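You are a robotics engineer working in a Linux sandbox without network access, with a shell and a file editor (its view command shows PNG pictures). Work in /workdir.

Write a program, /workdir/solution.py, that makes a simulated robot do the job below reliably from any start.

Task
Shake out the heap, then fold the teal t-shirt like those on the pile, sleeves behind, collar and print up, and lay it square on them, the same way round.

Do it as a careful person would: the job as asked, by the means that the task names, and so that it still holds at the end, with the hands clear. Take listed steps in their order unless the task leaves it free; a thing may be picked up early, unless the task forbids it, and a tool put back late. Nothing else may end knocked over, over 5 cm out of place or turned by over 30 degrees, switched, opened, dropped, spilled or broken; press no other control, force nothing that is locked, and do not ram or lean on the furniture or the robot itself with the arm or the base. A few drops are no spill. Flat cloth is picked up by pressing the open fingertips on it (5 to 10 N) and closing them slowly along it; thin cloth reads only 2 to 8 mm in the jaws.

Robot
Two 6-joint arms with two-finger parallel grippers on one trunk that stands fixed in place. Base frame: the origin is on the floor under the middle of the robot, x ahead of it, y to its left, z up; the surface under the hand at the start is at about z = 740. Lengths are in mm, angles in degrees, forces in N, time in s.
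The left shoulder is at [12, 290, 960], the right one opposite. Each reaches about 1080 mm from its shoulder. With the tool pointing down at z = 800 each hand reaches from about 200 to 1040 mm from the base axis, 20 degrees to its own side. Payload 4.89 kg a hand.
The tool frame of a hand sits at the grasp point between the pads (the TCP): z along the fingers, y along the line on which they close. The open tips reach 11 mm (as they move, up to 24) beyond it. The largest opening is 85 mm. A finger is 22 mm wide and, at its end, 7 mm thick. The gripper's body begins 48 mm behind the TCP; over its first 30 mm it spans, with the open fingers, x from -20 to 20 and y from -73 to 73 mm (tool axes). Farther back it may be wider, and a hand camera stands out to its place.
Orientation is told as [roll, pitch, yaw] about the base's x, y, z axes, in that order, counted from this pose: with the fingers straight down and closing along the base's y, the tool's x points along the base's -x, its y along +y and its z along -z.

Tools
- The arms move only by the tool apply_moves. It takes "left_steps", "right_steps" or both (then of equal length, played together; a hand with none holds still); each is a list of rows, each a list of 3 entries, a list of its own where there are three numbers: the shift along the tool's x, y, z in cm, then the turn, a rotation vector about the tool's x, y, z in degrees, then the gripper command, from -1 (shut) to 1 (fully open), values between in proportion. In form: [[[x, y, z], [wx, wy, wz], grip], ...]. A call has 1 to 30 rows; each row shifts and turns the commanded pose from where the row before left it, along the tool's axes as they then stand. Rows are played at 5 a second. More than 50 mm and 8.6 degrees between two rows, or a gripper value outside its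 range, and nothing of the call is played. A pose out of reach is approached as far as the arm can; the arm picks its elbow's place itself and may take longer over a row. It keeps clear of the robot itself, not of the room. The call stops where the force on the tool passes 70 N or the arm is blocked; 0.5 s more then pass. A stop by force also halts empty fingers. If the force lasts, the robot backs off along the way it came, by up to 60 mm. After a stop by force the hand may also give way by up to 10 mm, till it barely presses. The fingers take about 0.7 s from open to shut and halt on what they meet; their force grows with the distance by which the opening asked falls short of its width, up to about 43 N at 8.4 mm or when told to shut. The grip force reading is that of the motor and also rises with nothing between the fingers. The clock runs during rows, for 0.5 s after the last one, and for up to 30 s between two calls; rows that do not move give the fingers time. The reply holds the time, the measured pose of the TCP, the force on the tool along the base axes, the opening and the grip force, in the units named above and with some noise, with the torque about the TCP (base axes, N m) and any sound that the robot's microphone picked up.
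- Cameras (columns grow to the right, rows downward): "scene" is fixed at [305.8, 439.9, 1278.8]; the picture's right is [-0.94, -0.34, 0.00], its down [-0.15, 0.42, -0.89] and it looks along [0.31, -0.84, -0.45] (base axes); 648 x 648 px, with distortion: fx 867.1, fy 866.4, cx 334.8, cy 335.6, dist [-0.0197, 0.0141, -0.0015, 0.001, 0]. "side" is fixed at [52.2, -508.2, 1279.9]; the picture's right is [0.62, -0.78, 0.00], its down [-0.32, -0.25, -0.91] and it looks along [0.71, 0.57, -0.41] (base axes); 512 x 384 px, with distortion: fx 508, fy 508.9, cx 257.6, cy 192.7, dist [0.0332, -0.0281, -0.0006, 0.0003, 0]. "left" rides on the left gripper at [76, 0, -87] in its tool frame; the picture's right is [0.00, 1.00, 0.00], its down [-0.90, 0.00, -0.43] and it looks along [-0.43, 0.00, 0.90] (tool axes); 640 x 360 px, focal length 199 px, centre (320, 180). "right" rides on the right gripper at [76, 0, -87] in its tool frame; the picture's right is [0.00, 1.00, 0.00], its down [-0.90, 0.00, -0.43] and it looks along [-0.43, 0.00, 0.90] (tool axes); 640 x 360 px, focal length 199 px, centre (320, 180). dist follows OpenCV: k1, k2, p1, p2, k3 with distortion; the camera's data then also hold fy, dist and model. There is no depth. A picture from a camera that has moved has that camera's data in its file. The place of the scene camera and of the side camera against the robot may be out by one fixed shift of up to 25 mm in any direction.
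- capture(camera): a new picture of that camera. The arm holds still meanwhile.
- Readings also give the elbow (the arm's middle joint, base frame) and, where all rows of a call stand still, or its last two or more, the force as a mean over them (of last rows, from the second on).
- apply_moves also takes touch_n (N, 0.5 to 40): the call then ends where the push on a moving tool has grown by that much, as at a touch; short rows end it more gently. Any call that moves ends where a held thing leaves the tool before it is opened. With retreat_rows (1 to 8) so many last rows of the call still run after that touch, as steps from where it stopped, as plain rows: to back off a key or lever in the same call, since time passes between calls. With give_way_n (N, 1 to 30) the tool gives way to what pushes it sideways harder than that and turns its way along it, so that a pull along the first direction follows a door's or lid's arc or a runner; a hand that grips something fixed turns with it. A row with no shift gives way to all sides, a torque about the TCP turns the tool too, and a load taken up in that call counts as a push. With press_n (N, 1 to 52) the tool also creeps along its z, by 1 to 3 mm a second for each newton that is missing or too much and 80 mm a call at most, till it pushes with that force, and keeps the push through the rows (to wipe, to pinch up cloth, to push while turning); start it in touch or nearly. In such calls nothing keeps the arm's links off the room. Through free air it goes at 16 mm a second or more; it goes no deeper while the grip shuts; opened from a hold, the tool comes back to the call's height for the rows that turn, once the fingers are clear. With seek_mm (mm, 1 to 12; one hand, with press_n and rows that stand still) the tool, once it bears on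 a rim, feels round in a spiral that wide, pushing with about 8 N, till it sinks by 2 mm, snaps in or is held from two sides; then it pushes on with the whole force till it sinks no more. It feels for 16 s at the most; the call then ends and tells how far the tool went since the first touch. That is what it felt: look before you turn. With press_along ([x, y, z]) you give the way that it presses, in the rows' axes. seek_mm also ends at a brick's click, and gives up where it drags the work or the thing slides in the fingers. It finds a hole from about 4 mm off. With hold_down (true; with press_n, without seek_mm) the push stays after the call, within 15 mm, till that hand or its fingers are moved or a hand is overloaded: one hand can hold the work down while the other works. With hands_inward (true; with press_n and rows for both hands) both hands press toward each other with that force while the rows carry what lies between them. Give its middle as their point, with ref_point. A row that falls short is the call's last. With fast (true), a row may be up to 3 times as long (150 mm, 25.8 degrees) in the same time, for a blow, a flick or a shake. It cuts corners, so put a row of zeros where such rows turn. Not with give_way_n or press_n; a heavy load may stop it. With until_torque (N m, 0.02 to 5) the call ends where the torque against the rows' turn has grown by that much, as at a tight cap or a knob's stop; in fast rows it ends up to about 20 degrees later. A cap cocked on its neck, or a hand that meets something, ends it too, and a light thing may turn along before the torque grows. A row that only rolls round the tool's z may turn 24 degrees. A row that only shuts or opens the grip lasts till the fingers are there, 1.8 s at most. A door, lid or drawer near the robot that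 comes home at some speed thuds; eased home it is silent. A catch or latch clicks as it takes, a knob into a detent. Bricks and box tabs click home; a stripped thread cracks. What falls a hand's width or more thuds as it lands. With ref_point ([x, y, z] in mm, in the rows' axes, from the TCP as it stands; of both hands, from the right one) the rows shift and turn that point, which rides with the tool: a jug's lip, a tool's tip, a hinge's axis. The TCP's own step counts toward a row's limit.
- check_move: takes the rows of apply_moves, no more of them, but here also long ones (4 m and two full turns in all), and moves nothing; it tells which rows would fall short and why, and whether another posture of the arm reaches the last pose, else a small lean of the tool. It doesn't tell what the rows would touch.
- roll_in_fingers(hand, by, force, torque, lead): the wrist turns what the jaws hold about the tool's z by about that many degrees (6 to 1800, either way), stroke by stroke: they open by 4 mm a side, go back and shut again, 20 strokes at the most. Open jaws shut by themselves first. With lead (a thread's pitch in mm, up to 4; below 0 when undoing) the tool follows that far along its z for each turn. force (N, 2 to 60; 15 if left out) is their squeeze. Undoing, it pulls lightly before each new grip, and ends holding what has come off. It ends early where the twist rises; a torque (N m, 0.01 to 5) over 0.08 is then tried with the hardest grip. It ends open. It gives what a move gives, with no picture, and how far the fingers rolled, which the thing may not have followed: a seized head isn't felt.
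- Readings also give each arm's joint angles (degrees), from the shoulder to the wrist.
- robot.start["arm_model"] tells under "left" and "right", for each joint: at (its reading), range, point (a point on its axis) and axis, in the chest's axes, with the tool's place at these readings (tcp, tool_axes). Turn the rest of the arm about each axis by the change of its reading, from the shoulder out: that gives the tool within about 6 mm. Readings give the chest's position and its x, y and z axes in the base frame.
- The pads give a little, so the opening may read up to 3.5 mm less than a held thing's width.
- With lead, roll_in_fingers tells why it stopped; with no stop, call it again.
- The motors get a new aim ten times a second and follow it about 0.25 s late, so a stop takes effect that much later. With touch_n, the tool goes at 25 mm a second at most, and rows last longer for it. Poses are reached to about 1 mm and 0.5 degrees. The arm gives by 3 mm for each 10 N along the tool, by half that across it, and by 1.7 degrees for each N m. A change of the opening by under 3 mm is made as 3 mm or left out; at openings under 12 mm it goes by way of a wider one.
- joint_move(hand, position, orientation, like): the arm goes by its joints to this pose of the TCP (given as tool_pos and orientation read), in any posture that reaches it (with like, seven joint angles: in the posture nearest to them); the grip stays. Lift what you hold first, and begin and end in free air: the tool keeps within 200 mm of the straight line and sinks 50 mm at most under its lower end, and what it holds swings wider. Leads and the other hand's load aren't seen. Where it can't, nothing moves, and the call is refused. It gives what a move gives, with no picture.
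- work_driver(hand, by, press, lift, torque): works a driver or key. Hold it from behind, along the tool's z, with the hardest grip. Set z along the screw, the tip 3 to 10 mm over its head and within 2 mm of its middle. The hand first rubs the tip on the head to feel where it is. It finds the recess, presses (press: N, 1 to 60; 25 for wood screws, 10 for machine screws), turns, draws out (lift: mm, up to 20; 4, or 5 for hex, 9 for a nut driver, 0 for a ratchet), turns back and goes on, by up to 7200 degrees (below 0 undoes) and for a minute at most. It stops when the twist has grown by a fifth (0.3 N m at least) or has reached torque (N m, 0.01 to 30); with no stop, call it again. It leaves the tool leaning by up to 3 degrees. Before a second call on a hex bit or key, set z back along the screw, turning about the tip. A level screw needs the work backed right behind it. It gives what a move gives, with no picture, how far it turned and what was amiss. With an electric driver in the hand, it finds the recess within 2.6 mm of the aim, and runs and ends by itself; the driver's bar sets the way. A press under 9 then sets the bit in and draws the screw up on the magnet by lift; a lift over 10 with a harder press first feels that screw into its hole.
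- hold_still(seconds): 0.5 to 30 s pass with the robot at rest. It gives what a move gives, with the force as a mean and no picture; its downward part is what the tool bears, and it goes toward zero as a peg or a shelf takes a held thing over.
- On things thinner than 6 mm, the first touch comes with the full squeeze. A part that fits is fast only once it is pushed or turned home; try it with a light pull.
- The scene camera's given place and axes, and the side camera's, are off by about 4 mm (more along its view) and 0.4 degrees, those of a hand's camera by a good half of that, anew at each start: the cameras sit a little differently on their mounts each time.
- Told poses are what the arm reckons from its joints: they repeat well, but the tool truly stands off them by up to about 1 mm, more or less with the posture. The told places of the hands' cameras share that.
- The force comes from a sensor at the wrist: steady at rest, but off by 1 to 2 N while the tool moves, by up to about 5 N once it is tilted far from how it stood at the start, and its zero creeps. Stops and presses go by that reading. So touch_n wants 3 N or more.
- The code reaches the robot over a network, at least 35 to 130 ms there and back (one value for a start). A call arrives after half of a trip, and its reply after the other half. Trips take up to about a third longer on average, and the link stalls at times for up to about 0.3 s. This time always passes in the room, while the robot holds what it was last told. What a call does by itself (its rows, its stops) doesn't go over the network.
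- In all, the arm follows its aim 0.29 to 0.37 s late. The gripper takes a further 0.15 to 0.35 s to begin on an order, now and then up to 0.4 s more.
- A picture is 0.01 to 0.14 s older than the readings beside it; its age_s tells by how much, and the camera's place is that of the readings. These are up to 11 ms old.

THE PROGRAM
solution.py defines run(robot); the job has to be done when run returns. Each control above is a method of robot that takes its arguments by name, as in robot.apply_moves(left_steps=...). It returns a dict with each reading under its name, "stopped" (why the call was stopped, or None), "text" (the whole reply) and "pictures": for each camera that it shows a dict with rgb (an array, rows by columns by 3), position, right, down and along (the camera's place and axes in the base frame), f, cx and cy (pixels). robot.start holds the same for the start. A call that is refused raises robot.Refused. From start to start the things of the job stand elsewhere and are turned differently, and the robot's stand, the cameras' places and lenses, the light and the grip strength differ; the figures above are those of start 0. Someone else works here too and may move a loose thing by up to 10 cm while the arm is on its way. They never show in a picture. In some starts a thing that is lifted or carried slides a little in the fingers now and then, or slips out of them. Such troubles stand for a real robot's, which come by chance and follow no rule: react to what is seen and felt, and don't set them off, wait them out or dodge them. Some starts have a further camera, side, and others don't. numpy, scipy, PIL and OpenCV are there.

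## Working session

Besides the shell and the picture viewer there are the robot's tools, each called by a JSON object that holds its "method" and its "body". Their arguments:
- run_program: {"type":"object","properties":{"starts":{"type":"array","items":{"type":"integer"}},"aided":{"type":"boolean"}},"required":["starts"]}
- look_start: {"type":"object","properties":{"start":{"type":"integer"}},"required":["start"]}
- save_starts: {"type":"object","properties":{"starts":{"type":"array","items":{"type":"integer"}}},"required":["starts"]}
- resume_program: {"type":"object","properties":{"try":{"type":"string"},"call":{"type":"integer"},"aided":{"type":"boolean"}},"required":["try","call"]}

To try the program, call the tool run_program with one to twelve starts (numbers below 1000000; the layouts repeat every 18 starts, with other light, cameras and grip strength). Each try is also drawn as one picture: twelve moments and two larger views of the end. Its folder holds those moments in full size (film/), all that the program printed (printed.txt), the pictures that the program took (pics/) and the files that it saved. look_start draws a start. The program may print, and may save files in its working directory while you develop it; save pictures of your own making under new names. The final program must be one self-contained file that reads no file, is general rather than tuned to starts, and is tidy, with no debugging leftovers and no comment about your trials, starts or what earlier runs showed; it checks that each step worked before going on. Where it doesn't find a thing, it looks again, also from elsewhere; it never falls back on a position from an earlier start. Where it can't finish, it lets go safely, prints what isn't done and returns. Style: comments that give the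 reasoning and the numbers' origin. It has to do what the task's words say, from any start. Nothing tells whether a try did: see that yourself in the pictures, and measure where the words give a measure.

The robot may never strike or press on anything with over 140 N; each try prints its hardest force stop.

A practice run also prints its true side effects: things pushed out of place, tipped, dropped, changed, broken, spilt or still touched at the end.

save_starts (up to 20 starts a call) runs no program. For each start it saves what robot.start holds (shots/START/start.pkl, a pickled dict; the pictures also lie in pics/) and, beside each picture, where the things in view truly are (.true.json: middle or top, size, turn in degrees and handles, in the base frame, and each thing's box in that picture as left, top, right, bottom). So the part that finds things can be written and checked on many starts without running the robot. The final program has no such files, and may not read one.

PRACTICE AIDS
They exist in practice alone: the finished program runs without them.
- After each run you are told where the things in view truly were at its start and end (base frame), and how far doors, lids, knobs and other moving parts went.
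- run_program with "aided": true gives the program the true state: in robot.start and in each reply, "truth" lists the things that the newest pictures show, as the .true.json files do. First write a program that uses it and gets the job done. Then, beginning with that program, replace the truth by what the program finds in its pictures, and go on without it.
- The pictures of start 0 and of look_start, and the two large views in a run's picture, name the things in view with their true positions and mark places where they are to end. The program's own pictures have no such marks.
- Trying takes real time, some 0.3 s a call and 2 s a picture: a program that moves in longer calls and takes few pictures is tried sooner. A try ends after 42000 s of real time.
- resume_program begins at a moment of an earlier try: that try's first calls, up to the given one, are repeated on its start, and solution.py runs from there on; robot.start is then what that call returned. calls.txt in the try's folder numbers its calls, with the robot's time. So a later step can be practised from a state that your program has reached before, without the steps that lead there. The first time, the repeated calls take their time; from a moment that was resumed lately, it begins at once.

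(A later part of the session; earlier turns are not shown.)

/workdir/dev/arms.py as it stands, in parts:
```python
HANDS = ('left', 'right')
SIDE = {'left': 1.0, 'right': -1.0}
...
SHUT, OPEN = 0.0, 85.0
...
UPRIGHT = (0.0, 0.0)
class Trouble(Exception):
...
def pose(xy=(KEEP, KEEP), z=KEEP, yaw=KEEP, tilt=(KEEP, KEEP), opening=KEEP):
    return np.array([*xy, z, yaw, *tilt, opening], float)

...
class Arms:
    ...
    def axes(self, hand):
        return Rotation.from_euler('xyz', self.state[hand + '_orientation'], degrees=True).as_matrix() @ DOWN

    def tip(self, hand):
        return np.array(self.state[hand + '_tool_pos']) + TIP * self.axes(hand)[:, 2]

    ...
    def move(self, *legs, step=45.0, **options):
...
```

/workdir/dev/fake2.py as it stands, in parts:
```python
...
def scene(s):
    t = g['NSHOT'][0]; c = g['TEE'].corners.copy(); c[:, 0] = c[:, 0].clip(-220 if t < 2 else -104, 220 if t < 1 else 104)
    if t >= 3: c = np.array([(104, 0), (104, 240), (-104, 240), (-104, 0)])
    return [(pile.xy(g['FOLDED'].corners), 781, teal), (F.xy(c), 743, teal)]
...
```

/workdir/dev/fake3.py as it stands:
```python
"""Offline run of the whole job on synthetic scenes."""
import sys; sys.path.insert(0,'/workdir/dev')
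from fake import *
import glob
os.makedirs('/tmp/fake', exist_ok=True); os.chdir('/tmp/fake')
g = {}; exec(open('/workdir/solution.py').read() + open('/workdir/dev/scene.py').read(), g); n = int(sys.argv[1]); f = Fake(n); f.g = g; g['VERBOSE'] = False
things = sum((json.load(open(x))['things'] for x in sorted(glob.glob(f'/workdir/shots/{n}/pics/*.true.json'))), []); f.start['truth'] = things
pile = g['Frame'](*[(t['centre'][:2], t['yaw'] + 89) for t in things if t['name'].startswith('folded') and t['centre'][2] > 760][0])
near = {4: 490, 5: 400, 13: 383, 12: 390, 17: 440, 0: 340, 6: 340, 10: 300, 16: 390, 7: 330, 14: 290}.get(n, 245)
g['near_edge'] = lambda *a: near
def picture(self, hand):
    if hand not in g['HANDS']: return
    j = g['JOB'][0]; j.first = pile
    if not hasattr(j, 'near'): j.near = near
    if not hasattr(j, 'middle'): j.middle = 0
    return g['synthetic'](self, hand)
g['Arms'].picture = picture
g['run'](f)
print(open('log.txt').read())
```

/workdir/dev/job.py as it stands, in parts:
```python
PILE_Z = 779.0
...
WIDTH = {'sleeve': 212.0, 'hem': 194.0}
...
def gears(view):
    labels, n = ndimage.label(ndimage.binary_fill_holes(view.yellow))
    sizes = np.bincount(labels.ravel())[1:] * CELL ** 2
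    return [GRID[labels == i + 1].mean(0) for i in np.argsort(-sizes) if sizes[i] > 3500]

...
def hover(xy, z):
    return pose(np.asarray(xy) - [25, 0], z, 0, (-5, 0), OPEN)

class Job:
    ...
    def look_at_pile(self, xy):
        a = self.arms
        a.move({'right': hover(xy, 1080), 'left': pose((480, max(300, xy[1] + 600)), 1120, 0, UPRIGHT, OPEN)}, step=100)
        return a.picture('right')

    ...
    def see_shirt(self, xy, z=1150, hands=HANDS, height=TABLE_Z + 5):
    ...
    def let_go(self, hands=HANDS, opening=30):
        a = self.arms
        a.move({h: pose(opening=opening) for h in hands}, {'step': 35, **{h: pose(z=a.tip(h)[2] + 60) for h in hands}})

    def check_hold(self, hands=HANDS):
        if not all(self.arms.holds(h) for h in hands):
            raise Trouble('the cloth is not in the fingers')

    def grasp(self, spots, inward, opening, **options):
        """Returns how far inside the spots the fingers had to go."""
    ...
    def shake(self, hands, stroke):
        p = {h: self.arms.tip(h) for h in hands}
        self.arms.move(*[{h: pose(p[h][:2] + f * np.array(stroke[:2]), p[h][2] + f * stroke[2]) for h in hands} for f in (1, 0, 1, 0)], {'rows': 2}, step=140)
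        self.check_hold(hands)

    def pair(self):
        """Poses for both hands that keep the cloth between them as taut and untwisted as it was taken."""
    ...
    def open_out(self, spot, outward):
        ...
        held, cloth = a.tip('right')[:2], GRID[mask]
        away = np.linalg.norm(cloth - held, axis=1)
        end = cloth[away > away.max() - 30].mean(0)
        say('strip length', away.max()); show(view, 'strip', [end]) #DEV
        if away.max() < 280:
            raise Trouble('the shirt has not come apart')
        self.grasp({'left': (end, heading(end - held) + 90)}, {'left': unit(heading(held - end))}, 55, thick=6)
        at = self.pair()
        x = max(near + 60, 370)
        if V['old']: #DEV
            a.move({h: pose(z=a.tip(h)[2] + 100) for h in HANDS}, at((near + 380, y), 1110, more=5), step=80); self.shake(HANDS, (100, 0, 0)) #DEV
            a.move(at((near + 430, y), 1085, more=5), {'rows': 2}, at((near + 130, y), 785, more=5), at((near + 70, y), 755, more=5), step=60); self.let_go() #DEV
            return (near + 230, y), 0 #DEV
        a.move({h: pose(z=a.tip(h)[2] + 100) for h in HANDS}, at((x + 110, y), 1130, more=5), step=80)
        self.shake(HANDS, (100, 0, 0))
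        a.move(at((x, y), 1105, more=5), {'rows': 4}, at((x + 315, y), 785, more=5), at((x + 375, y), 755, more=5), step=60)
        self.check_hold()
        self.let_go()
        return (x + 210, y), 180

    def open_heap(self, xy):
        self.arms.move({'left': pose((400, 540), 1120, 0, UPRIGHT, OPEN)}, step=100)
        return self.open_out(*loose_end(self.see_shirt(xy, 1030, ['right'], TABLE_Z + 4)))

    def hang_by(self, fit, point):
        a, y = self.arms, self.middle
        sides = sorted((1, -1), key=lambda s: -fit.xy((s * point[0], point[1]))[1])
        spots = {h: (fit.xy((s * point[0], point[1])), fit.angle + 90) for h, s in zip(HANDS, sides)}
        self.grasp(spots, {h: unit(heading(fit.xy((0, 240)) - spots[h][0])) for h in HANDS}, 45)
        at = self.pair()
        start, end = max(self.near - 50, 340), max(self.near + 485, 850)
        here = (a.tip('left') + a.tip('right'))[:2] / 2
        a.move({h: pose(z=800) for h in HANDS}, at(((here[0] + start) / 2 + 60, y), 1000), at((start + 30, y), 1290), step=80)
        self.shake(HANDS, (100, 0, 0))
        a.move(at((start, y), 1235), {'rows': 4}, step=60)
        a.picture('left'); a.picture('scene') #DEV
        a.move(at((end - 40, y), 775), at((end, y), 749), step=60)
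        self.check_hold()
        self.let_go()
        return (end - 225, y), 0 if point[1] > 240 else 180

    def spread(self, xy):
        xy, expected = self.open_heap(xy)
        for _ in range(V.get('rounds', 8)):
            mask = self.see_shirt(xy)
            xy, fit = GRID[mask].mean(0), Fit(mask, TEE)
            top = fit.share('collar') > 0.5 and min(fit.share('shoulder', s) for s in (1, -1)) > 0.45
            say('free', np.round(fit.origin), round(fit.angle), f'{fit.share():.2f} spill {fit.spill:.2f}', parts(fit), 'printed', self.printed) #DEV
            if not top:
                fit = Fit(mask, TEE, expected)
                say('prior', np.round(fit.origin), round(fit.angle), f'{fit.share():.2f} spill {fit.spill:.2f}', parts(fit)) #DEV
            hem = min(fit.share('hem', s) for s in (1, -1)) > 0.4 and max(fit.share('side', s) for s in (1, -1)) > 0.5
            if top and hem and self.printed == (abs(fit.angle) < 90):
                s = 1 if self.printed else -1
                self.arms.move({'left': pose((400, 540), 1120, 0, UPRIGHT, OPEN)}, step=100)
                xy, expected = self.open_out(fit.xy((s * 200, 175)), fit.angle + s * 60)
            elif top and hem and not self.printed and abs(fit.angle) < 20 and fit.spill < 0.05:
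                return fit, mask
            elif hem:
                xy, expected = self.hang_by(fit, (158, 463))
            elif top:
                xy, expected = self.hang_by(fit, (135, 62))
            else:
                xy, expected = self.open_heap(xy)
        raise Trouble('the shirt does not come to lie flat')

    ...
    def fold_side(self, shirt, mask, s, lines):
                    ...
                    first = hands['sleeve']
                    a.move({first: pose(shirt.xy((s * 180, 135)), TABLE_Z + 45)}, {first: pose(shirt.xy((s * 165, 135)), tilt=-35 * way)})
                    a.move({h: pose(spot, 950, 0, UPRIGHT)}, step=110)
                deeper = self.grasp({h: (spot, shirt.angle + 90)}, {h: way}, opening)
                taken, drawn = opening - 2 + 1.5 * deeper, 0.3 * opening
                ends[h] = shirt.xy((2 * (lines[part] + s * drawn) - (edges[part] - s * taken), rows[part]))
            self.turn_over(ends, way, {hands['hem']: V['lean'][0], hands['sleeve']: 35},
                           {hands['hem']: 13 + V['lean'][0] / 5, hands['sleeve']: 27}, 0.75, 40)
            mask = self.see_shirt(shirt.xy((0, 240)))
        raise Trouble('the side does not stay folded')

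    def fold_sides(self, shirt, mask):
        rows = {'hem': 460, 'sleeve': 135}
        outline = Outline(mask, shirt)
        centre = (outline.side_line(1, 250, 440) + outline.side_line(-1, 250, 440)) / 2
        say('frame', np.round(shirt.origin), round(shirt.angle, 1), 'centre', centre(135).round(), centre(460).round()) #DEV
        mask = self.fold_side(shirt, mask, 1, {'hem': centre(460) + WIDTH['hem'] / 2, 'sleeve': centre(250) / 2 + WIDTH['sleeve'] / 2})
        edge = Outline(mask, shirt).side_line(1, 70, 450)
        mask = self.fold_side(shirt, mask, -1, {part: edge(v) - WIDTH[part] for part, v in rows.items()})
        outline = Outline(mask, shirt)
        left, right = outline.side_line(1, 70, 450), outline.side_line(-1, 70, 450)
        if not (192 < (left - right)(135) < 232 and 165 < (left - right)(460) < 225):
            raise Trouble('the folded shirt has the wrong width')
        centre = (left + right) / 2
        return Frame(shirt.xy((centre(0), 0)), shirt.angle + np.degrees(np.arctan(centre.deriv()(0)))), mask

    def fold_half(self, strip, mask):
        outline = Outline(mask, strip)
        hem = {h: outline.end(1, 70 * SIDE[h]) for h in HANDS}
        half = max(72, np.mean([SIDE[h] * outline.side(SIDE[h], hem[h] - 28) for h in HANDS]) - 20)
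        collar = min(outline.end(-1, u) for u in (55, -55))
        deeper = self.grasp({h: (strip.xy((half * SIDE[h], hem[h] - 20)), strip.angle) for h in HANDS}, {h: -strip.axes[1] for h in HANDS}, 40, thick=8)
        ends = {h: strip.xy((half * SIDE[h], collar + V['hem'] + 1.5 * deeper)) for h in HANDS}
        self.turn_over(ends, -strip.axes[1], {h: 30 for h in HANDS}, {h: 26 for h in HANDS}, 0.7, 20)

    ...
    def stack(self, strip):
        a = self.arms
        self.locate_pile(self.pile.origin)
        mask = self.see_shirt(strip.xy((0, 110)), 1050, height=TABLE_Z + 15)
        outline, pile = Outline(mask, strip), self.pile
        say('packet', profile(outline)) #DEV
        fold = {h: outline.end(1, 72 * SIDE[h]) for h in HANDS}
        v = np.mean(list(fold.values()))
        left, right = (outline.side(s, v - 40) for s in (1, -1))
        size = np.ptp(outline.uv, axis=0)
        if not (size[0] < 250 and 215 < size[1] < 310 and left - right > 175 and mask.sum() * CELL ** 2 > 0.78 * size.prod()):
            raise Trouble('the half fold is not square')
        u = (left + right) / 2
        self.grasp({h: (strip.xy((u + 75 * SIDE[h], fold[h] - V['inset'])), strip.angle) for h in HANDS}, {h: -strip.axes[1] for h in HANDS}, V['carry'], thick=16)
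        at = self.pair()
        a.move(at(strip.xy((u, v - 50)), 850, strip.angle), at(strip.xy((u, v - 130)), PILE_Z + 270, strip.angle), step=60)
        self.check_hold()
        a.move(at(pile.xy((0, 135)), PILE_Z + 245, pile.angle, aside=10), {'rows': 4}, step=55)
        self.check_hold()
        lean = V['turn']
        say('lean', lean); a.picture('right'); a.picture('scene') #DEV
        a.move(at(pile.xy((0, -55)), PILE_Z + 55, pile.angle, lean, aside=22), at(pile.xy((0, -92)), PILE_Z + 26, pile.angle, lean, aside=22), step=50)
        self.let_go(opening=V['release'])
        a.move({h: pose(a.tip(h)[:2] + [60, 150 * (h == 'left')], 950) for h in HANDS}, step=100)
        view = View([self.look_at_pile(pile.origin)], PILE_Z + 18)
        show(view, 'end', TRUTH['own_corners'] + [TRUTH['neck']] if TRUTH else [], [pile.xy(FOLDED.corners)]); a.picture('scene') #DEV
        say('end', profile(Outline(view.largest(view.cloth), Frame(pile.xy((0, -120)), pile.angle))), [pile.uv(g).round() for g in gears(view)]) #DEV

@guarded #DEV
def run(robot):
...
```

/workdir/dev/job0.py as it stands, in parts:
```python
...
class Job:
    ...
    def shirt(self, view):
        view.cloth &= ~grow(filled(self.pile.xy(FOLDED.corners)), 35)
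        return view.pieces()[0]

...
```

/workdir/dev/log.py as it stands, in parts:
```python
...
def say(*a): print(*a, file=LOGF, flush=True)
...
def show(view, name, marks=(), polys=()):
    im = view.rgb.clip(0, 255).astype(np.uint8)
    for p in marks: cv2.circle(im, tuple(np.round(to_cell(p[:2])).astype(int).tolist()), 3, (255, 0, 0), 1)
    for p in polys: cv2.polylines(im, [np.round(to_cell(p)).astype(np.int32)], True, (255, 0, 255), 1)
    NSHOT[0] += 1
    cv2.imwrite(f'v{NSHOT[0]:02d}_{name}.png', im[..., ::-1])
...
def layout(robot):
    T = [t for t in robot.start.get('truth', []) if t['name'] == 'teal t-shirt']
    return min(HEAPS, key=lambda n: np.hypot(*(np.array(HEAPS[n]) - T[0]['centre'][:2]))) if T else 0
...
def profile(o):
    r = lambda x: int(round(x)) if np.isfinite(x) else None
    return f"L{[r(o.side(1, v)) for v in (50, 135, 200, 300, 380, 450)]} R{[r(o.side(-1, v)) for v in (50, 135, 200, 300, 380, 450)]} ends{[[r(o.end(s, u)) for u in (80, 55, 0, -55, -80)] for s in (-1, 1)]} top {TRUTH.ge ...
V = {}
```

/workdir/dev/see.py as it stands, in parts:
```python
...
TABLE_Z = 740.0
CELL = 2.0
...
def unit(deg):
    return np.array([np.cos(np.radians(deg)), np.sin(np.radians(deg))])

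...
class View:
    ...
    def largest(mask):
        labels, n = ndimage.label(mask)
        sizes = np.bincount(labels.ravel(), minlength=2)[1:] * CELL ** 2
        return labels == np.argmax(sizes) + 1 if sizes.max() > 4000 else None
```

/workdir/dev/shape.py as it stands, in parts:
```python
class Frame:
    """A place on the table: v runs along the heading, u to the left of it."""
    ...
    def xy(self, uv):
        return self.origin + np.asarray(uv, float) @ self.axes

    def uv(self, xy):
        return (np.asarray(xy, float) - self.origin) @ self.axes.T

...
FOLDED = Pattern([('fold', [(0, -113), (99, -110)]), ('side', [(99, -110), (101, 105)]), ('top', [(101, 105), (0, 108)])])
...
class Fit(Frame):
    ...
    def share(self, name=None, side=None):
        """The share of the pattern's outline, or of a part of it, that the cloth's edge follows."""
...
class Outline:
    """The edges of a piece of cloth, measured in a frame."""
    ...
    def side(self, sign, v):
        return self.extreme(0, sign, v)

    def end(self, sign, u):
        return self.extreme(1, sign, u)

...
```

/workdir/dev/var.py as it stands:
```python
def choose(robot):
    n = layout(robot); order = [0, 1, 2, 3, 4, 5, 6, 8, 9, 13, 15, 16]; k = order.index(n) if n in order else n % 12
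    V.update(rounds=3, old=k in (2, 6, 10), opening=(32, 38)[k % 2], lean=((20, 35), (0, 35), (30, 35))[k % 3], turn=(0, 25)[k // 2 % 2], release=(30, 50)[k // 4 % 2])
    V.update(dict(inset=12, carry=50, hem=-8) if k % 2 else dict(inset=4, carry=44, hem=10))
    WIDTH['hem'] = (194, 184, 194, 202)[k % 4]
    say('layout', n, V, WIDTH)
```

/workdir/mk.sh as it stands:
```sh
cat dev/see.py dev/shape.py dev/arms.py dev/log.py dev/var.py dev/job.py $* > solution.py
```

View /workdir/view/a.png

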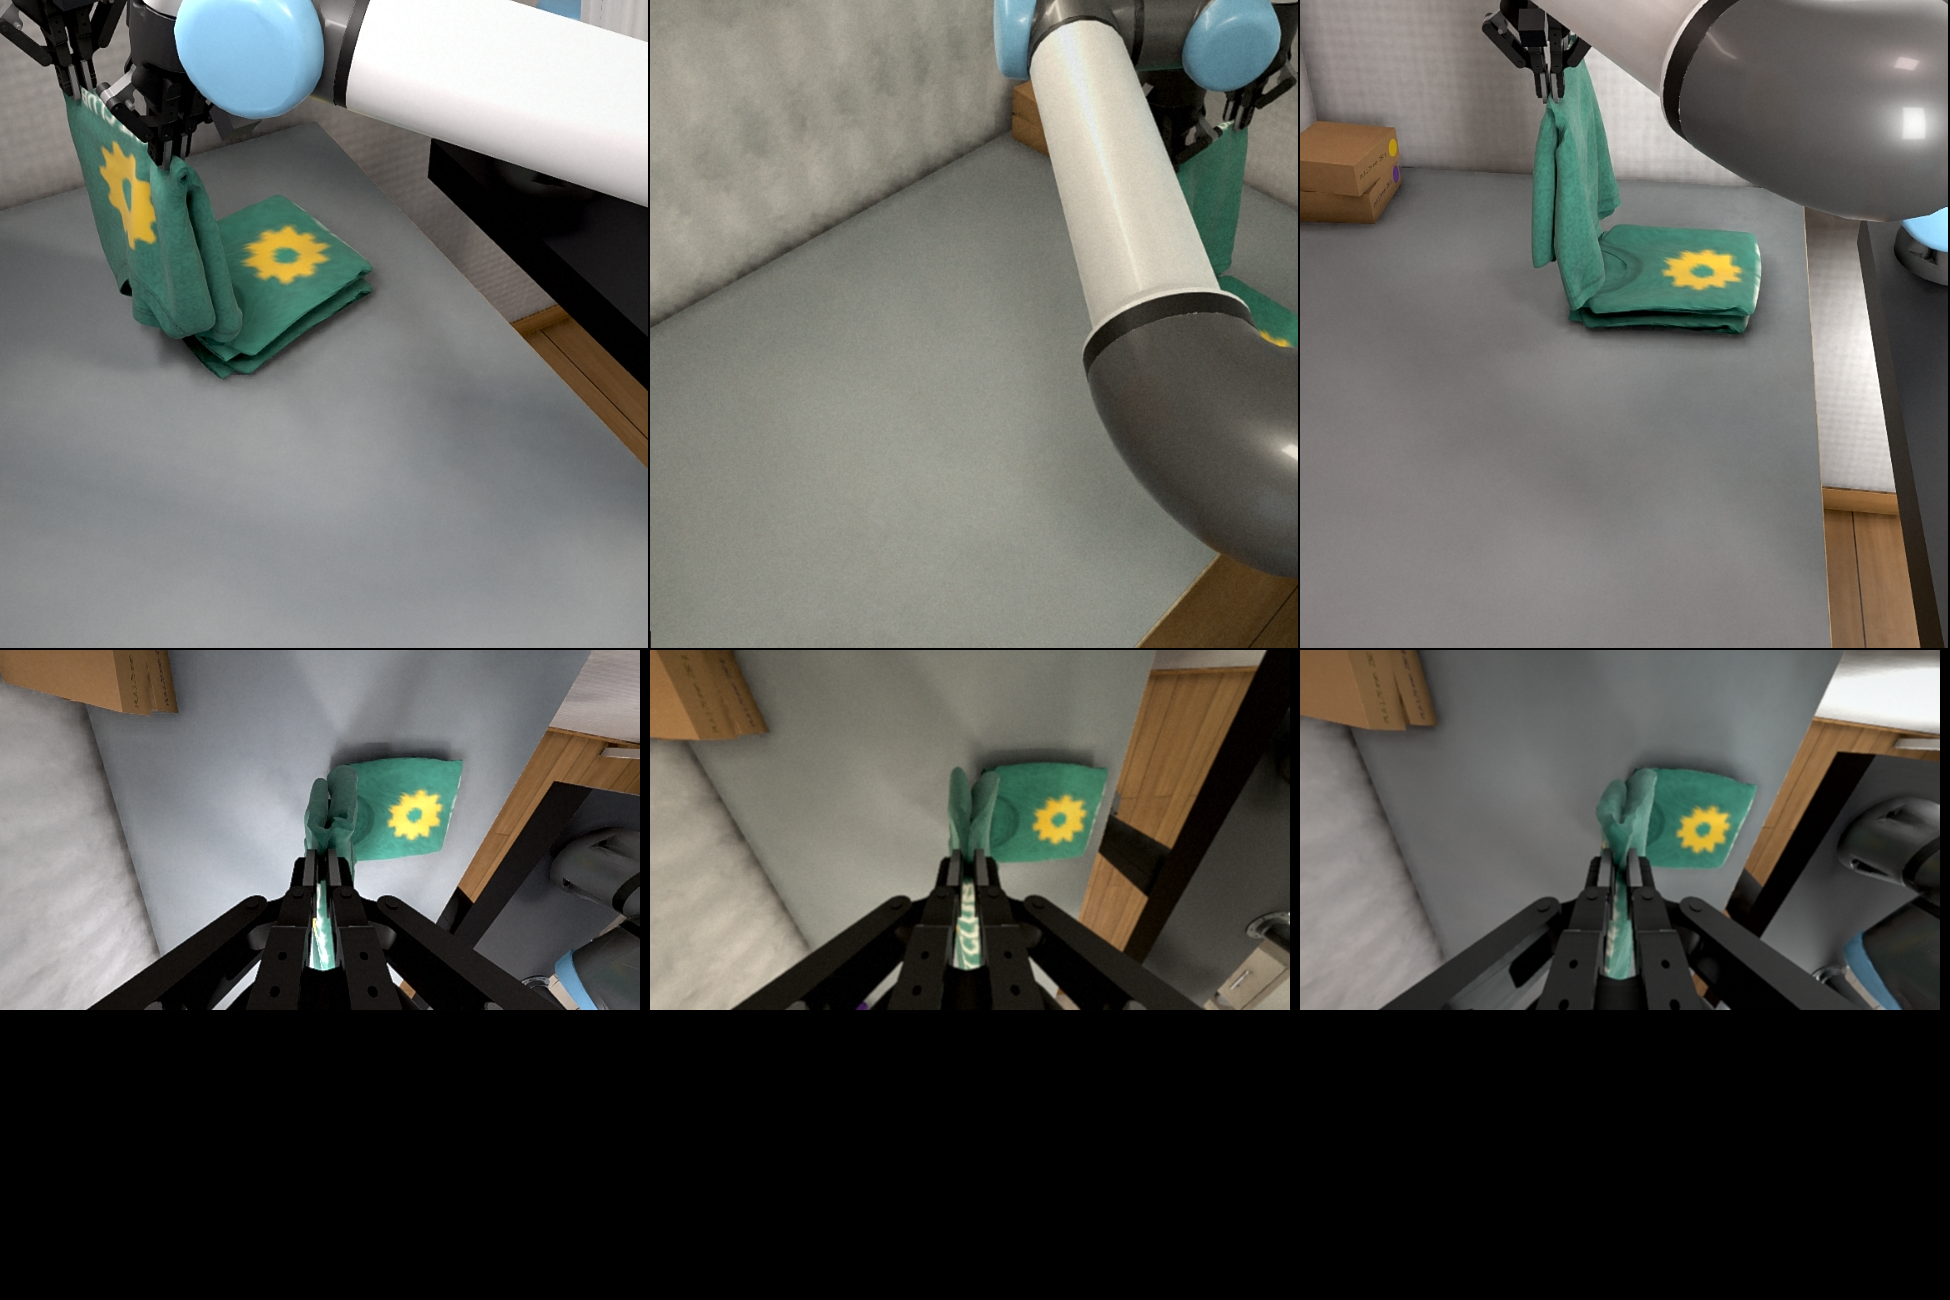

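```bash
cd /workdir; cp dev/job.py dev/job2.py; python3 - <<'E'
s=open('dev/job.py').read()
old=s[s.index("        x = max(near + 60, 370)\n"):s.index("    def open_heap(")]
new='''        a.move({h: pose(z=a.tip(h)[2] + 100) for h in HANDS}, at((near + 380, y), 1110, more=5), step=80)
        self.shake(HANDS, (100, 0, 0))
        a.move(at((near + 430, y), 1085, more=5), {'rows': 2}, at((near + 130, y), 785, more=5), at((near + 70, y), 755, more=5), step=60)
        self.check_hold()
        self.let_go()
        return (near + 230, y), 0

'''
s=s.replace(old,new)
s=s.replace("spots = {h: (fit.xy((s * point[0], point[1])), fit.angle + 90) for h, s in zip(HANDS, sides)}",
            "spots = {h: (fit.xy((s * point[0], point[1])), fit.angle + V['hemclose']) for h, s in zip(HANDS, sides)}")
s=s.replace("""        a.move(at((end - 40, y), 775), at((end, y), 749), step=60)
        self.check_hold()
        self.let_go()
""","""        a.move(at((end - 40, y), 775), at((end, y), 749), step=60)
        self.check_hold()
        a.move({h: pose(z=743) for h in HANDS}, {'rows': 2})
        out = {h: unit(90 * SIDE[h]) if V['hemclose'] else unit(0) for h in HANDS}
        a.move({h: pose(opening=20) for h in HANDS}, {h: pose(a.aim[h][:2] + 10 * out[h], opening=40) for h in HANDS}, {h: pose(a.aim[h][:2] + 20 * out[h]) for h in HANDS}, {'rows': 2}, {'step': 35, **{h: pose(z=805) for h in HANDS}})
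""")
s=s.replace("xy, expected = self.hang_by(fit, (158, 463))","xy, expected = self.hang_by(fit, (158, 463) if V['hemclose'] else (162, 460))")
s=s.replace("hem = min(fit.share('hem', s) for s in (1, -1)) > 0.4 and max(fit.share('side', s) for s in (1, -1)) > 0.5",
            "sides = sorted(fit.share('side', s) for s in (1, -1))\n            hem = min(fit.share('hem', s) for s in (1, -1)) > 0.4 and sides[1] > 0.5 and (top or sides[0] > 0.3)")
s=s.replace("""            mask = self.see_shirt(shirt.xy((0, 240)))
        raise Trouble('the side does not""","""            if V['sweep'] and 'sleeve' in parts_out:
                h, u = hands['sleeve'], lines['sleeve']
                a.move({h: pose(shirt.xy((u - s * 12, 122)), TABLE_Z + 80, tilt=UPRIGHT, opening=SHUT), hands['hem']: pose(z=1050)}, {'step': 30, h: pose(z=TABLE_Z + V['sweep'])},
                       {'step': 25, h: pose(shirt.xy((u - s * 150, 122)))}, {h: pose(z=TABLE_Z + 80)}, step=80)
            mask = self.see_shirt(shirt.xy((0, 240)))
        raise Trouble('the side does not""")
s=s.replace("165 < (left - right)(460)","150 < (left - right)(460)")
s=s.replace("{h: 30 for h in HANDS}, {h: 26 for h in HANDS}, 0.7, 20)","{h: V['halflean'] for h in HANDS}, {h: 26 for h in HANDS}, 0.7, 30)")
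old=s[s.index("        mask = self.see_shirt(strip.xy((0, 110)), 1050"):s.index("@guarded")]
new='''        mask = self.see_shirt(strip.xy((0, 190)), 1130, height=TABLE_Z + 15)
        outline, pile = Outline(mask, strip), self.pile
        say('packet', profile(outline)) #DEV
        us = np.arange(-75, 76, 15.0)
        fold = np.polynomial.Polynomial.fit(us, [outline.end(1, u) for u in us], 1).convert()
        v = fold(0)
        left, right = (outline.side(s, v - 40) for s in (1, -1))
        size = np.ptp(outline.uv, axis=0)
        if not (size[0] < 250 and 215 < size[1] < 310 and left - right > 175 and mask.sum() * CELL ** 2 > 0.75 * size.prod()):
            raise Trouble('the half fold is not square')
        u = (left + right) / 2
        self.grasp({h: (strip.xy((u + 75 * SIDE[h], fold(u + 75 * SIDE[h]) - V['inset'])), strip.angle) for h in HANDS}, {h: -strip.axes[1] for h in HANDS}, V['carry'], thick=13)
        at = self.pair()
        a.move(at(strip.xy((u, v - 50)), 850, strip.angle), at(strip.xy((u, v - 130)), PILE_Z + 270, strip.angle), step=60)
        self.check_hold()
        a.move(at(pile.xy((0, 125)), PILE_Z + 245, pile.angle, aside=10), {'rows': 4}, step=55)
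        self.check_hold()
        a.picture('right'); a.picture('scene') #DEV
        a.move(at(pile.xy((0, -65)), PILE_Z + 55, pile.angle, aside=22), at(pile.xy((0, -102)), PILE_Z + 26, pile.angle, aside=22), step=50)
        self.let_go(opening=V['release'])
        self.inspect() #DEV
        for v in V['strokes']:
            def both(u, z):
                return {h: pose(pile.xy((u * SIDE[h], v)), z, pile.angle - 90 * SIDE[h], (h == 'left') * 20 * unit(pile.angle - 90), SHUT) for h in HANDS}
            a.move(both(V['from'], PILE_Z + 90), step=90)
            a.move(both(V['from'], PILE_Z + V['iron']), {'rows': 1}, step=30)
            a.move(both(V['from'] + V['pull'], PILE_Z + V['iron']), step=8)
            a.move(both(V['from'] + V['pull'], PILE_Z + 90))
        self.inspect() #DEV

    def inspect(self): #DEV
        a, pile = self.arms, self.pile #DEV
        a.move({h: pose(a.tip(h)[:2] + [60, 150 * (h == 'left')], 950) for h in HANDS}, step=100) #DEV
        view = View([self.look_at_pile(pile.origin)], PILE_Z + 18) #DEV
        show(view, 'end', TRUTH['own_corners'] + [TRUTH['neck']] if TRUTH else [], [pile.xy(FOLDED.corners)]); a.picture('scene') #DEV
        say('end', profile(Outline(view.largest(view.cloth), Frame(pile.xy((0, -120)), pile.angle))), [pile.uv(g).round() for g in gears(view)]) #DEV
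        for dy in (-60, 70): a.move({'right': hover(pile.origin + [10, dy], 1020)}, step=100); a.picture('right') #DEV

'''
s=s.replace(old,new); open('dev/job.py','w').write(s)
open('dev/var.py','w').write('''V = {}
def choose(robot):
    n = layout(robot); order = [0, 1, 2, 3, 4, 5, 6, 8, 9, 13, 15, 16]; k = order.index(n) if n in order else n % 12
    V.update(rounds=4, opening=(32, 38)[k // 6], lean=((20, 35), (10, 35))[k // 3 % 2], hemclose=(90, 0)[k % 2], sweep=(0, 0, 13, 0, 0, 17, 0, 13, 0, 0, 17, 0)[k], halflean=(30, 42)[k // 2 % 2], release=(36, 50)[k // 4 % 2])
    V.update(dict(inset=12, carry=50, hem=12) if k % 3 else dict(inset=18, carry=56, hem=0))
    V.update({'strokes': ((70, 0), (45,))[k // 2 % 2], 'from': 68, 'pull': (14, 22)[k // 6], 'iron': (15, 19, 23)[k % 3]})
    WIDTH['hem'] = (170, 182)[(k + k // 2) % 2]
    say('layout', n, V, WIDTH)
''')
s=open('dev/scene.py').read().replace("V['old']","True"); open('dev/scene.py','w').write(s)
E
sh mk.sh; for n in 1 2 4 5 8 15 16; do timeout 200 python3 dev/fake3.py $n 2>&1 > /tmp/f$n.txt; grep -E -A1 '!!!|EXC|Error|Trouble|done|SHORT' /tmp/f$n.txt | cut -c1-220 | head -22; done
```

```text
done
layout 1 {'rounds': 4, 'opening': 32, 'lean': (20, 35), 'hemclose': 0, 'sweep': 0, 'halflean': 30, 'release': 36, 'inset': 12, 'carry': 50, 'hem': 12, 'strokes': (70, 0), 'from': 68, 'pull': 14, 'iron': 19} {'sleeve': 21
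done
layout 2 {'rounds': 4, 'opening': 32, 'lean': (20, 35), 'hemclose': 90, 'sweep': 13, 'halflean': 42, 'release': 36, 'inset': 12, 'carry': 50, 'hem': 12, 'strokes': (45,), 'from': 68, 'pull': 14, 'iron': 23} {'sleeve': 21
done
layout 4 {'rounds': 4, 'opening': 32, 'lean': (10, 35), 'hemclose': 90, 'sweep': 0, 'halflean': 30, 'release': 50, 'inset': 12, 'carry': 50, 'hem': 12, 'strokes': (70, 0), 'from': 68, 'pull': 14, 'iron': 19} {'sleeve': 2
--
   !!! clearance (66, 'w2', 'w2') stretch 815 cam z 999
  [    3] t=102.4   | l [775, -426, 1024] [55, -54, -110] F[0.0, 0.0, 0.0] o4.0 | r [801, -574, 1024] [0, 0, 100] F[0.0, 0.0, 0.0] o4.0
   !!! clearance (108, 'w3', 'w2') stretch 815 cam z 872
  [    3] t=104.4   | l [551, -466, 805] [2, -26, -80] F[0.0, 0.0, 0.0] o4.0 | r [577, -614, 805] [0, 0, 100] F[0.0, 0.0, 0.0] o4.0
done
layout 5 {'rounds': 4, 'opening': 32, 'lean': (10, 35), 'hemclose': 0, 'sweep': 17, 'halflean': 30, 'release': 50, 'inset': 12, 'carry': 50, 'hem': 12, 'strokes': (70, 0), 'from': 68, 'pull': 14, 'iron': 23} {'sleeve': 2
done
layout 8 {'rounds': 4, 'opening': 38, 'lean': (20, 35), 'hemclose': 0, 'sweep': 13, 'halflean': 42, 'release': 50, 'inset': 12, 'carry': 50, 'hem': 12, 'strokes': (45,), 'from': 68, 'pull': 22, 'iron': 19} {'sleeve': 212
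--
   !!! clearance (46, 'elbow', 'w2') stretch 800 cam z 864
  [    2] t=65.4   | l [846, 171, 1050] [19, -5, -1] F[0.0, 0.0, 0.0] o30.0 | r [509, 135, 820] [0, 0, 15] F[0.0, 0.0, 0.0] o4.0
--
   !!! clearance (22, 'w3', 'w2') stretch 801 cam z 864
  [    2] t=84.4   | l [509, 224, 820] [0, 0, 0] F[0.0, 0.0, 0.0] o4.0 | r [844, 215, 1050] [10, -41, -4] F[0.0, 0.0, 0.0] o30.0
done
layout 15 {'rounds': 4, 'opening': 38, 'lean': (10, 35), 'hemclose': 90, 'sweep': 17, 'halflean': 42, 'release': 36, 'inset': 12, 'carry': 50, 'hem': 12, 'strokes': (45,), 'from': 68, 'pull': 22, 'iron': 19} {'sleeve': 2
done
layout 16 {'rounds': 4, 'opening': 38, 'lean': (10, 35), 'hemclose': 0, 'sweep': 0, 'halflean': 42, 'release': 36, 'inset': 12, 'carry': 50, 'hem': 12, 'strokes': (45,), 'from': 68, 'pull': 22, 'iron': 23} {'sleeve': 212
```

```bash
cd /workdir; python3 - <<'E'
s=open('dev/job.py').read()
s=s.replace("""a.move({h: pose(shirt.xy((u - s * 12, 122)), TABLE_Z + 80, tilt=UPRIGHT, opening=SHUT), hands['hem']: pose(z=1050)}, {'step': 30""",
"""a.move({hands['hem']: pose((380, shirt.origin[1] + 450 * s), 1150, 0, UPRIGHT)}, {h: pose(shirt.xy((u - s * 12, 122)), TABLE_Z + 80, tilt=UPRIGHT, opening=SHUT)}, {'step': 30""")
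open('dev/job.py','w').write(s)
E
sh mk.sh; for n in 2 5 8 15; do timeout 200 python3 dev/fake3.py $n 2>&1 > /tmp/f$n.txt; grep -E -A1 '!!!|EXC|Error|Trouble|done|SHORT' /tmp/f$n.txt | cut -c1-120 | head -22; done
```

```text
done
layout 2 {'rounds': 4, 'opening': 32, 'lean': (20, 35), 'hemclose': 90, 'sweep': 13, 'halflean': 42, 'release': 36, 'ins
done
layout 5 {'rounds': 4, 'opening': 32, 'lean': (10, 35), 'hemclose': 0, 'sweep': 17, 'halflean': 30, 'release': 50, 'inse
done
layout 8 {'rounds': 4, 'opening': 38, 'lean': (20, 35), 'hemclose': 0, 'sweep': 13, 'halflean': 42, 'release': 50, 'inse
done
layout 15 {'rounds': 4, 'opening': 38, 'lean': (10, 35), 'hemclose': 90, 'sweep': 17, 'halflean': 42, 'release': 36, 'in
```

{"method": "run_program", "body": {"starts": [0,1,2,3,4,5,6,8,9,13,15,16], "aided": true}}

```text
start 0: the program ran to its end; ended at 178 s after 102 calls; force stops 0; side effects: none; picture: runs/013_start0/film.png
truly, at the start (base frame, mm): teal t-shirt middle [637.0, -92.0, 775.0], its own corners (two of the hem, then the upper outer ends) [[684.0, -138.0, 741.0], [620.0, -110.0, 741.0], [603.0, 9.0, 741.0], [662.0, -54.0, 741.0]], the middle of its top edge [651.0, -69.0, 816.0], 17% lying open; folded teal t-shirt middle [505.0, -430.0, 771.0], turned -80.0 degrees; folded teal t-shirt middle [517.0, -418.0, 750.0], turned -83.0 degrees
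truly, at the end (base frame, mm): teal t-shirt middle [447.0, -446.0, 790.0], its own corners (two of the hem, then the upper outer ends) [[571.0, -400.0, 790.0], [584.0, -470.0, 791.0], [451.0, -507.0, 803.0], [432.0, -422.0, 803.0]], the middle of its top edge [557.0, -423.0, 799.0], 25% lying open; folded teal t-shirt middle [505.0, -430.0, 771.0], turned -80.0 degrees; folded teal t-shirt middle [517.0, -418.0, 750.0], turned -83.0 degrees
done

start 1: the program ran to its end; ended at 183 s after 102 calls; force stops 0; side effects: none; picture: runs/013_start1/film.png
truly, at the start (base frame, mm): teal t-shirt middle [505.0, 48.0, 775.0], its own corners (two of the hem, then the upper outer ends) [[516.0, -16.0, 741.0], [481.0, 44.0, 741.0], [536.0, 150.0, 741.0], [547.0, 64.0, 741.0]], the middle of its top edge [529.0, 60.0, 816.0], 17% lying open; folded teal t-shirt middle [428.0, -237.0, 771.0], turned -68.0 degrees; folded teal t-shirt middle [437.0, -227.0, 750.0], turned -71.0 degrees
truly, at the end (base frame, mm): teal t-shirt middle [375.0, -257.0, 794.0], its own corners (two of the hem, then the upper outer ends) [[478.0, -165.0, 803.0], [524.0, -239.0, 787.0], [393.0, -299.0, 791.0], [347.0, -198.0, 794.0]], the middle of its top edge [475.0, -212.0, 802.0], 25% lying open; folded teal t-shirt middle [428.0, -237.0, 771.0], turned -68.0 degrees; folded teal t-shirt middle [437.0, -227.0, 750.0], turned -71.0 degrees
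done

start 2: the program ran to its end; ended at 173 s after 100 calls; force stops 0; side effects: none; picture: runs/013_start2/film.png
truly, at the start (base frame, mm): teal t-shirt middle [544.0, -22.0, 775.0], its own corners (two of the hem, then the upper outer ends) [[576.0, -79.0, 741.0], [523.0, -34.0, 741.0], [541.0, 84.0, 741.0], [579.0, 7.0, 741.0]], the middle of its top edge [564.0, -3.0, 816.0], 17% lying open; folded teal t-shirt middle [474.0, -446.0, 771.0], turned -76.0 degrees; folded teal t-shirt middle [484.0, -433.0, 750.0], turned -79.0 degrees
truly, at the end (base frame, mm): teal t-shirt middle [432.0, -453.0, 791.0], its own corners (two of the hem, then the upper outer ends) [[554.0, -357.0, 790.0], [589.0, -503.0, 791.0], [434.0, -447.0, 786.0], [438.0, -469.0, 791.0]], the middle of its top edge [540.0, -426.0, 788.0], 29% lying open; folded teal t-shirt middle [474.0, -446.0, 771.0], turned -76.0 degrees; folded teal t-shirt middle [484.0, -433.0, 750.0], turned -79.0 degrees
done

start 3: the program ran to its end; ended at 169 s after 98 calls; force stops 0; side effects: none; picture: runs/013_start3/film.png
truly, at the start (base frame, mm): teal t-shirt middle [527.0, -72.0, 775.0], its own corners (two of the hem, then the upper outer ends) [[565.0, -124.0, 741.0], [507.0, -86.0, 741.0], [512.0, 34.0, 741.0], [558.0, -39.0, 741.0]], the middle of its top edge [544.0, -51.0, 816.0], 17% lying open; folded teal t-shirt middle [457.0, -426.0, 771.0], turned -107.0 degrees; folded teal t-shirt middle [467.0, -426.0, 750.0], turned -110.0 degrees; yellow filament refill middle [953.0, -625.0, 815.0], turned -95.0 degrees
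truly, at the end (base frame, mm): teal t-shirt middle [401.0, -409.0, 795.0], its own corners (two of the hem, then the upper outer ends) [[530.0, -415.0, 787.0], [525.0, -491.0, 795.0], [379.0, -459.0, 797.0], [411.0, -334.0, 794.0]], the middle of its top edge [511.0, -430.0, 801.0], 25% lying open; folded teal t-shirt middle [457.0, -426.0, 771.0], turned -107.0 degrees; folded teal t-shirt middle [467.0, -426.0, 750.0], turned -110.0 degrees
done

start 4: the program ran to its end; ended at 192 s after 102 calls; force stops 0; side effects: none; picture: runs/013_start4/film.png
truly, at the start (base frame, mm): teal t-shirt middle [745.0, -224.0, 775.0], its own corners (two of the hem, then the upper outer ends) [[771.0, -284.0, 741.0], [723.0, -233.0, 741.0], [753.0, -118.0, 741.0], [783.0, -199.0, 741.0]], the middle of its top edge [766.0, -207.0, 816.0], 17% lying open; folded teal t-shirt middle [664.0, -522.0, 771.0], turned -80.0 degrees; folded teal t-shirt middle [675.0, -510.0, 750.0], turned -82.0 degrees
truly, at the end (base frame, mm): teal t-shirt middle [623.0, -531.0, 793.0], its own corners (two of the hem, then the upper outer ends) [[745.0, -424.0, 793.0], [769.0, -566.0, 799.0], [634.0, -587.0, 794.0], [633.0, -494.0, 787.0]], the middle of its top edge [729.0, -523.0, 790.0], 30% lying open; folded teal t-shirt middle [664.0, -522.0, 771.0], turned -80.0 degrees; folded teal t-shirt middle [675.0, -510.0, 750.0], turned -82.0 degrees
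done

start 5: the program ran to its end; ended at 133 s after 63 calls; force stops 0; side effects: none; picture: runs/013_start5/film.png
truly, at the start (base frame, mm): teal t-shirt middle [670.0, 117.0, 775.0], its own corners (two of the hem, then the upper outer ends) [[703.0, 61.0, 741.0], [649.0, 104.0, 741.0], [665.0, 223.0, 741.0], [705.0, 147.0, 741.0]], the middle of its top edge [689.0, 136.0, 816.0], 17% lying open; folded teal t-shirt middle [617.0, -282.0, 771.0], turned -91.0 degrees; folded teal t-shirt middle [625.0, -280.0, 750.0], turned -94.0 degrees
truly, at the end (base frame, mm): teal t-shirt middle [655.0, 136.0, 748.0], its own corners (two of the hem, then the upper outer ends) [[895.0, 154.0, 763.0], [896.0, 106.0, 763.0], [546.0, 186.0, 764.0], [508.0, 161.0, 746.0]], the middle of its top edge [435.0, 144.0, 742.0], 52% lying open
EXC Trouble('the folded shirt has the wrong width')

start 6: the program ran to its end; ended at 138 s after 77 calls; force stops 0; side effects: none; picture: runs/013_start6/film.png
truly, at the start (base frame, mm): teal t-shirt middle [664.0, 0.0, 775.0], its own corners (two of the hem, then the upper outer ends) [[681.0, -63.0, 741.0], [640.0, -6.0, 741.0], [685.0, 104.0, 741.0], [704.0, 20.0, 741.0]], the middle of its top edge [687.0, 14.0, 816.0], 17% lying open; folded teal t-shirt middle [499.0, -291.0, 771.0], turned -90.0 degrees; folded teal t-shirt middle [508.0, -287.0, 750.0], turned -92.0 degrees
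truly, at the end (base frame, mm): teal t-shirt middle [624.0, 108.0, 747.0], its own corners (two of the hem, then the upper outer ends) [[872.0, 153.0, 765.0], [872.0, 75.0, 756.0], [532.0, 54.0, 752.0], [496.0, 167.0, 764.0]], the middle of its top edge [404.0, 104.0, 742.0], 55% lying open
EXC Trouble('the side does not stay folded')

start 8: the program ran to its end; ended at 192 s after 115 calls; force stops 0; side effects: none; picture: runs/013_start8/film.png
truly, at the start (base frame, mm): teal t-shirt middle [428.0, 117.0, 775.0], its own corners (two of the hem, then the upper outer ends) [[425.0, 52.0, 741.0], [403.0, 119.0, 741.0], [481.0, 210.0, 741.0], [473.0, 124.0, 741.0]], the middle of its top edge [454.0, 123.0, 816.0], 17% lying open; folded teal t-shirt middle [438.0, -255.0, 771.0], turned -112.0 degrees; folded teal t-shirt middle [448.0, -252.0, 750.0], turned -114.0 degrees
truly, at the end (base frame, mm): teal t-shirt middle [425.0, -240.0, 795.0], its own corners (two of the hem, then the upper outer ends) [[558.0, -245.0, 798.0], [497.0, -381.0, 792.0], [448.0, -244.0, 788.0], [434.0, -251.0, 797.0]], the middle of its top edge [537.0, -284.0, 793.0], 27% lying open; folded teal t-shirt middle [438.0, -255.0, 771.0], turned -112.0 degrees; folded teal t-shirt middle [448.0, -252.0, 750.0], turned -114.0 degrees
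done

start 9: the program ran to its end; ended at 140 s after 77 calls; force stops 0; side effects: none; picture: runs/013_start9/film.png
truly, at the start (base frame, mm): teal t-shirt middle [534.0, 88.0, 775.0], its own corners (two of the hem, then the upper outer ends) [[580.0, 43.0, 741.0], [517.0, 71.0, 741.0], [501.0, 190.0, 741.0], [559.0, 126.0, 741.0]], the middle of its top edge [547.0, 112.0, 816.0], 17% lying open; folded teal t-shirt middle [478.0, -337.0, 771.0], turned -73.0 degrees; folded teal t-shirt middle [487.0, -324.0, 750.0], turned -76.0 degrees
truly, at the end (base frame, mm): teal t-shirt middle [627.0, 70.0, 748.0], its own corners (two of the hem, then the upper outer ends) [[879.0, 76.0, 763.0], [862.0, 53.0, 757.0], [525.0, 18.0, 760.0], [535.0, 140.0, 752.0]], the middle of its top edge [410.0, 95.0, 742.0], 51% lying open
EXC Trouble('the side does not stay folded')

start 13: the program ran to its end; ended at 177 s after 102 calls; force stops 0; side effects: none; picture: runs/013_start13/film.png
truly, at the start (base frame, mm): teal t-shirt middle [658.0, 4.0, 775.0], its own corners (two of the hem, then the upper outer ends) [[688.0, -54.0, 741.0], [636.0, -7.0, 741.0], [657.0, 110.0, 741.0], [693.0, 32.0, 741.0]], the middle of its top edge [678.0, 23.0, 816.0], 17% lying open; folded teal t-shirt middle [570.0, -289.0, 771.0], turned -74.0 degrees; folded teal t-shirt middle [579.0, -276.0, 750.0], turned -77.0 degrees
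truly, at the end (base frame, mm): teal t-shirt middle [506.0, -317.0, 788.0], its own corners (two of the hem, then the upper outer ends) [[629.0, -246.0, 796.0], [658.0, -334.0, 788.0], [509.0, -342.0, 791.0], [478.0, -257.0, 791.0]], the middle of its top edge [611.0, -307.0, 798.0], 26% lying open; folded teal t-shirt middle [570.0, -289.0, 771.0], turned -74.0 degrees; folded teal t-shirt middle [579.0, -276.0, 750.0], turned -77.0 degrees
done

start 15: the program ran to its end; ended at 188 s after 100 calls; force stops 0; side effects: none; picture: runs/013_start15/film.png
truly, at the start (base frame, mm): teal t-shirt middle [529.0, -60.0, 775.0], its own corners (two of the hem, then the upper outer ends) [[560.0, -117.0, 741.0], [507.0, -71.0, 741.0], [526.0, 47.0, 741.0], [564.0, -31.0, 741.0]], the middle of its top edge [548.0, -41.0, 816.0], 17% lying open; folded teal t-shirt middle [422.0, -386.0, 771.0], turned -89.0 degrees; folded teal t-shirt middle [431.0, -382.0, 750.0], turned -91.0 degrees
truly, at the end (base frame, mm): teal t-shirt middle [429.0, -425.0, 795.0], its own corners (two of the hem, then the upper outer ends) [[514.0, -318.0, 793.0], [507.0, -498.0, 750.0], [485.0, -377.0, 788.0], [495.0, -451.0, 831.0]], the middle of its top edge [497.0, -511.0, 785.0], 26% lying open; folded teal t-shirt middle [422.0, -386.0, 771.0], turned -89.0 degrees; folded teal t-shirt middle [431.0, -382.0, 750.0], turned -91.0 degrees
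done

start 16: the program ran to its end; ended at 148 s after 77 calls; force stops 0; side effects: none; picture: runs/013_start16/film.png
truly, at the start (base frame, mm): teal t-shirt middle [605.0, 70.0, 775.0], its own corners (two of the hem, then the upper outer ends) [[610.0, 5.0, 741.0], [580.0, 68.0, 741.0], [646.0, 168.0, 741.0], [649.0, 82.0, 741.0]], the middle of its top edge [630.0, 79.0, 816.0], 17% lying open; folded teal t-shirt middle [565.0, -291.0, 771.0], turned -60.0 degrees; folded teal t-shirt middle [571.0, -283.0, 750.0], turned -63.0 degrees
truly, at the end (base frame, mm): teal t-shirt middle [631.0, 139.0, 747.0], its own corners (two of the hem, then the upper outer ends) [[878.0, 129.0, 764.0], [872.0, 100.0, 754.0], [518.0, 108.0, 763.0], [530.0, 218.0, 757.0]], the middle of its top edge [412.0, 157.0, 742.0], 52% lying open
EXC Trouble('the side does not stay folded')
```

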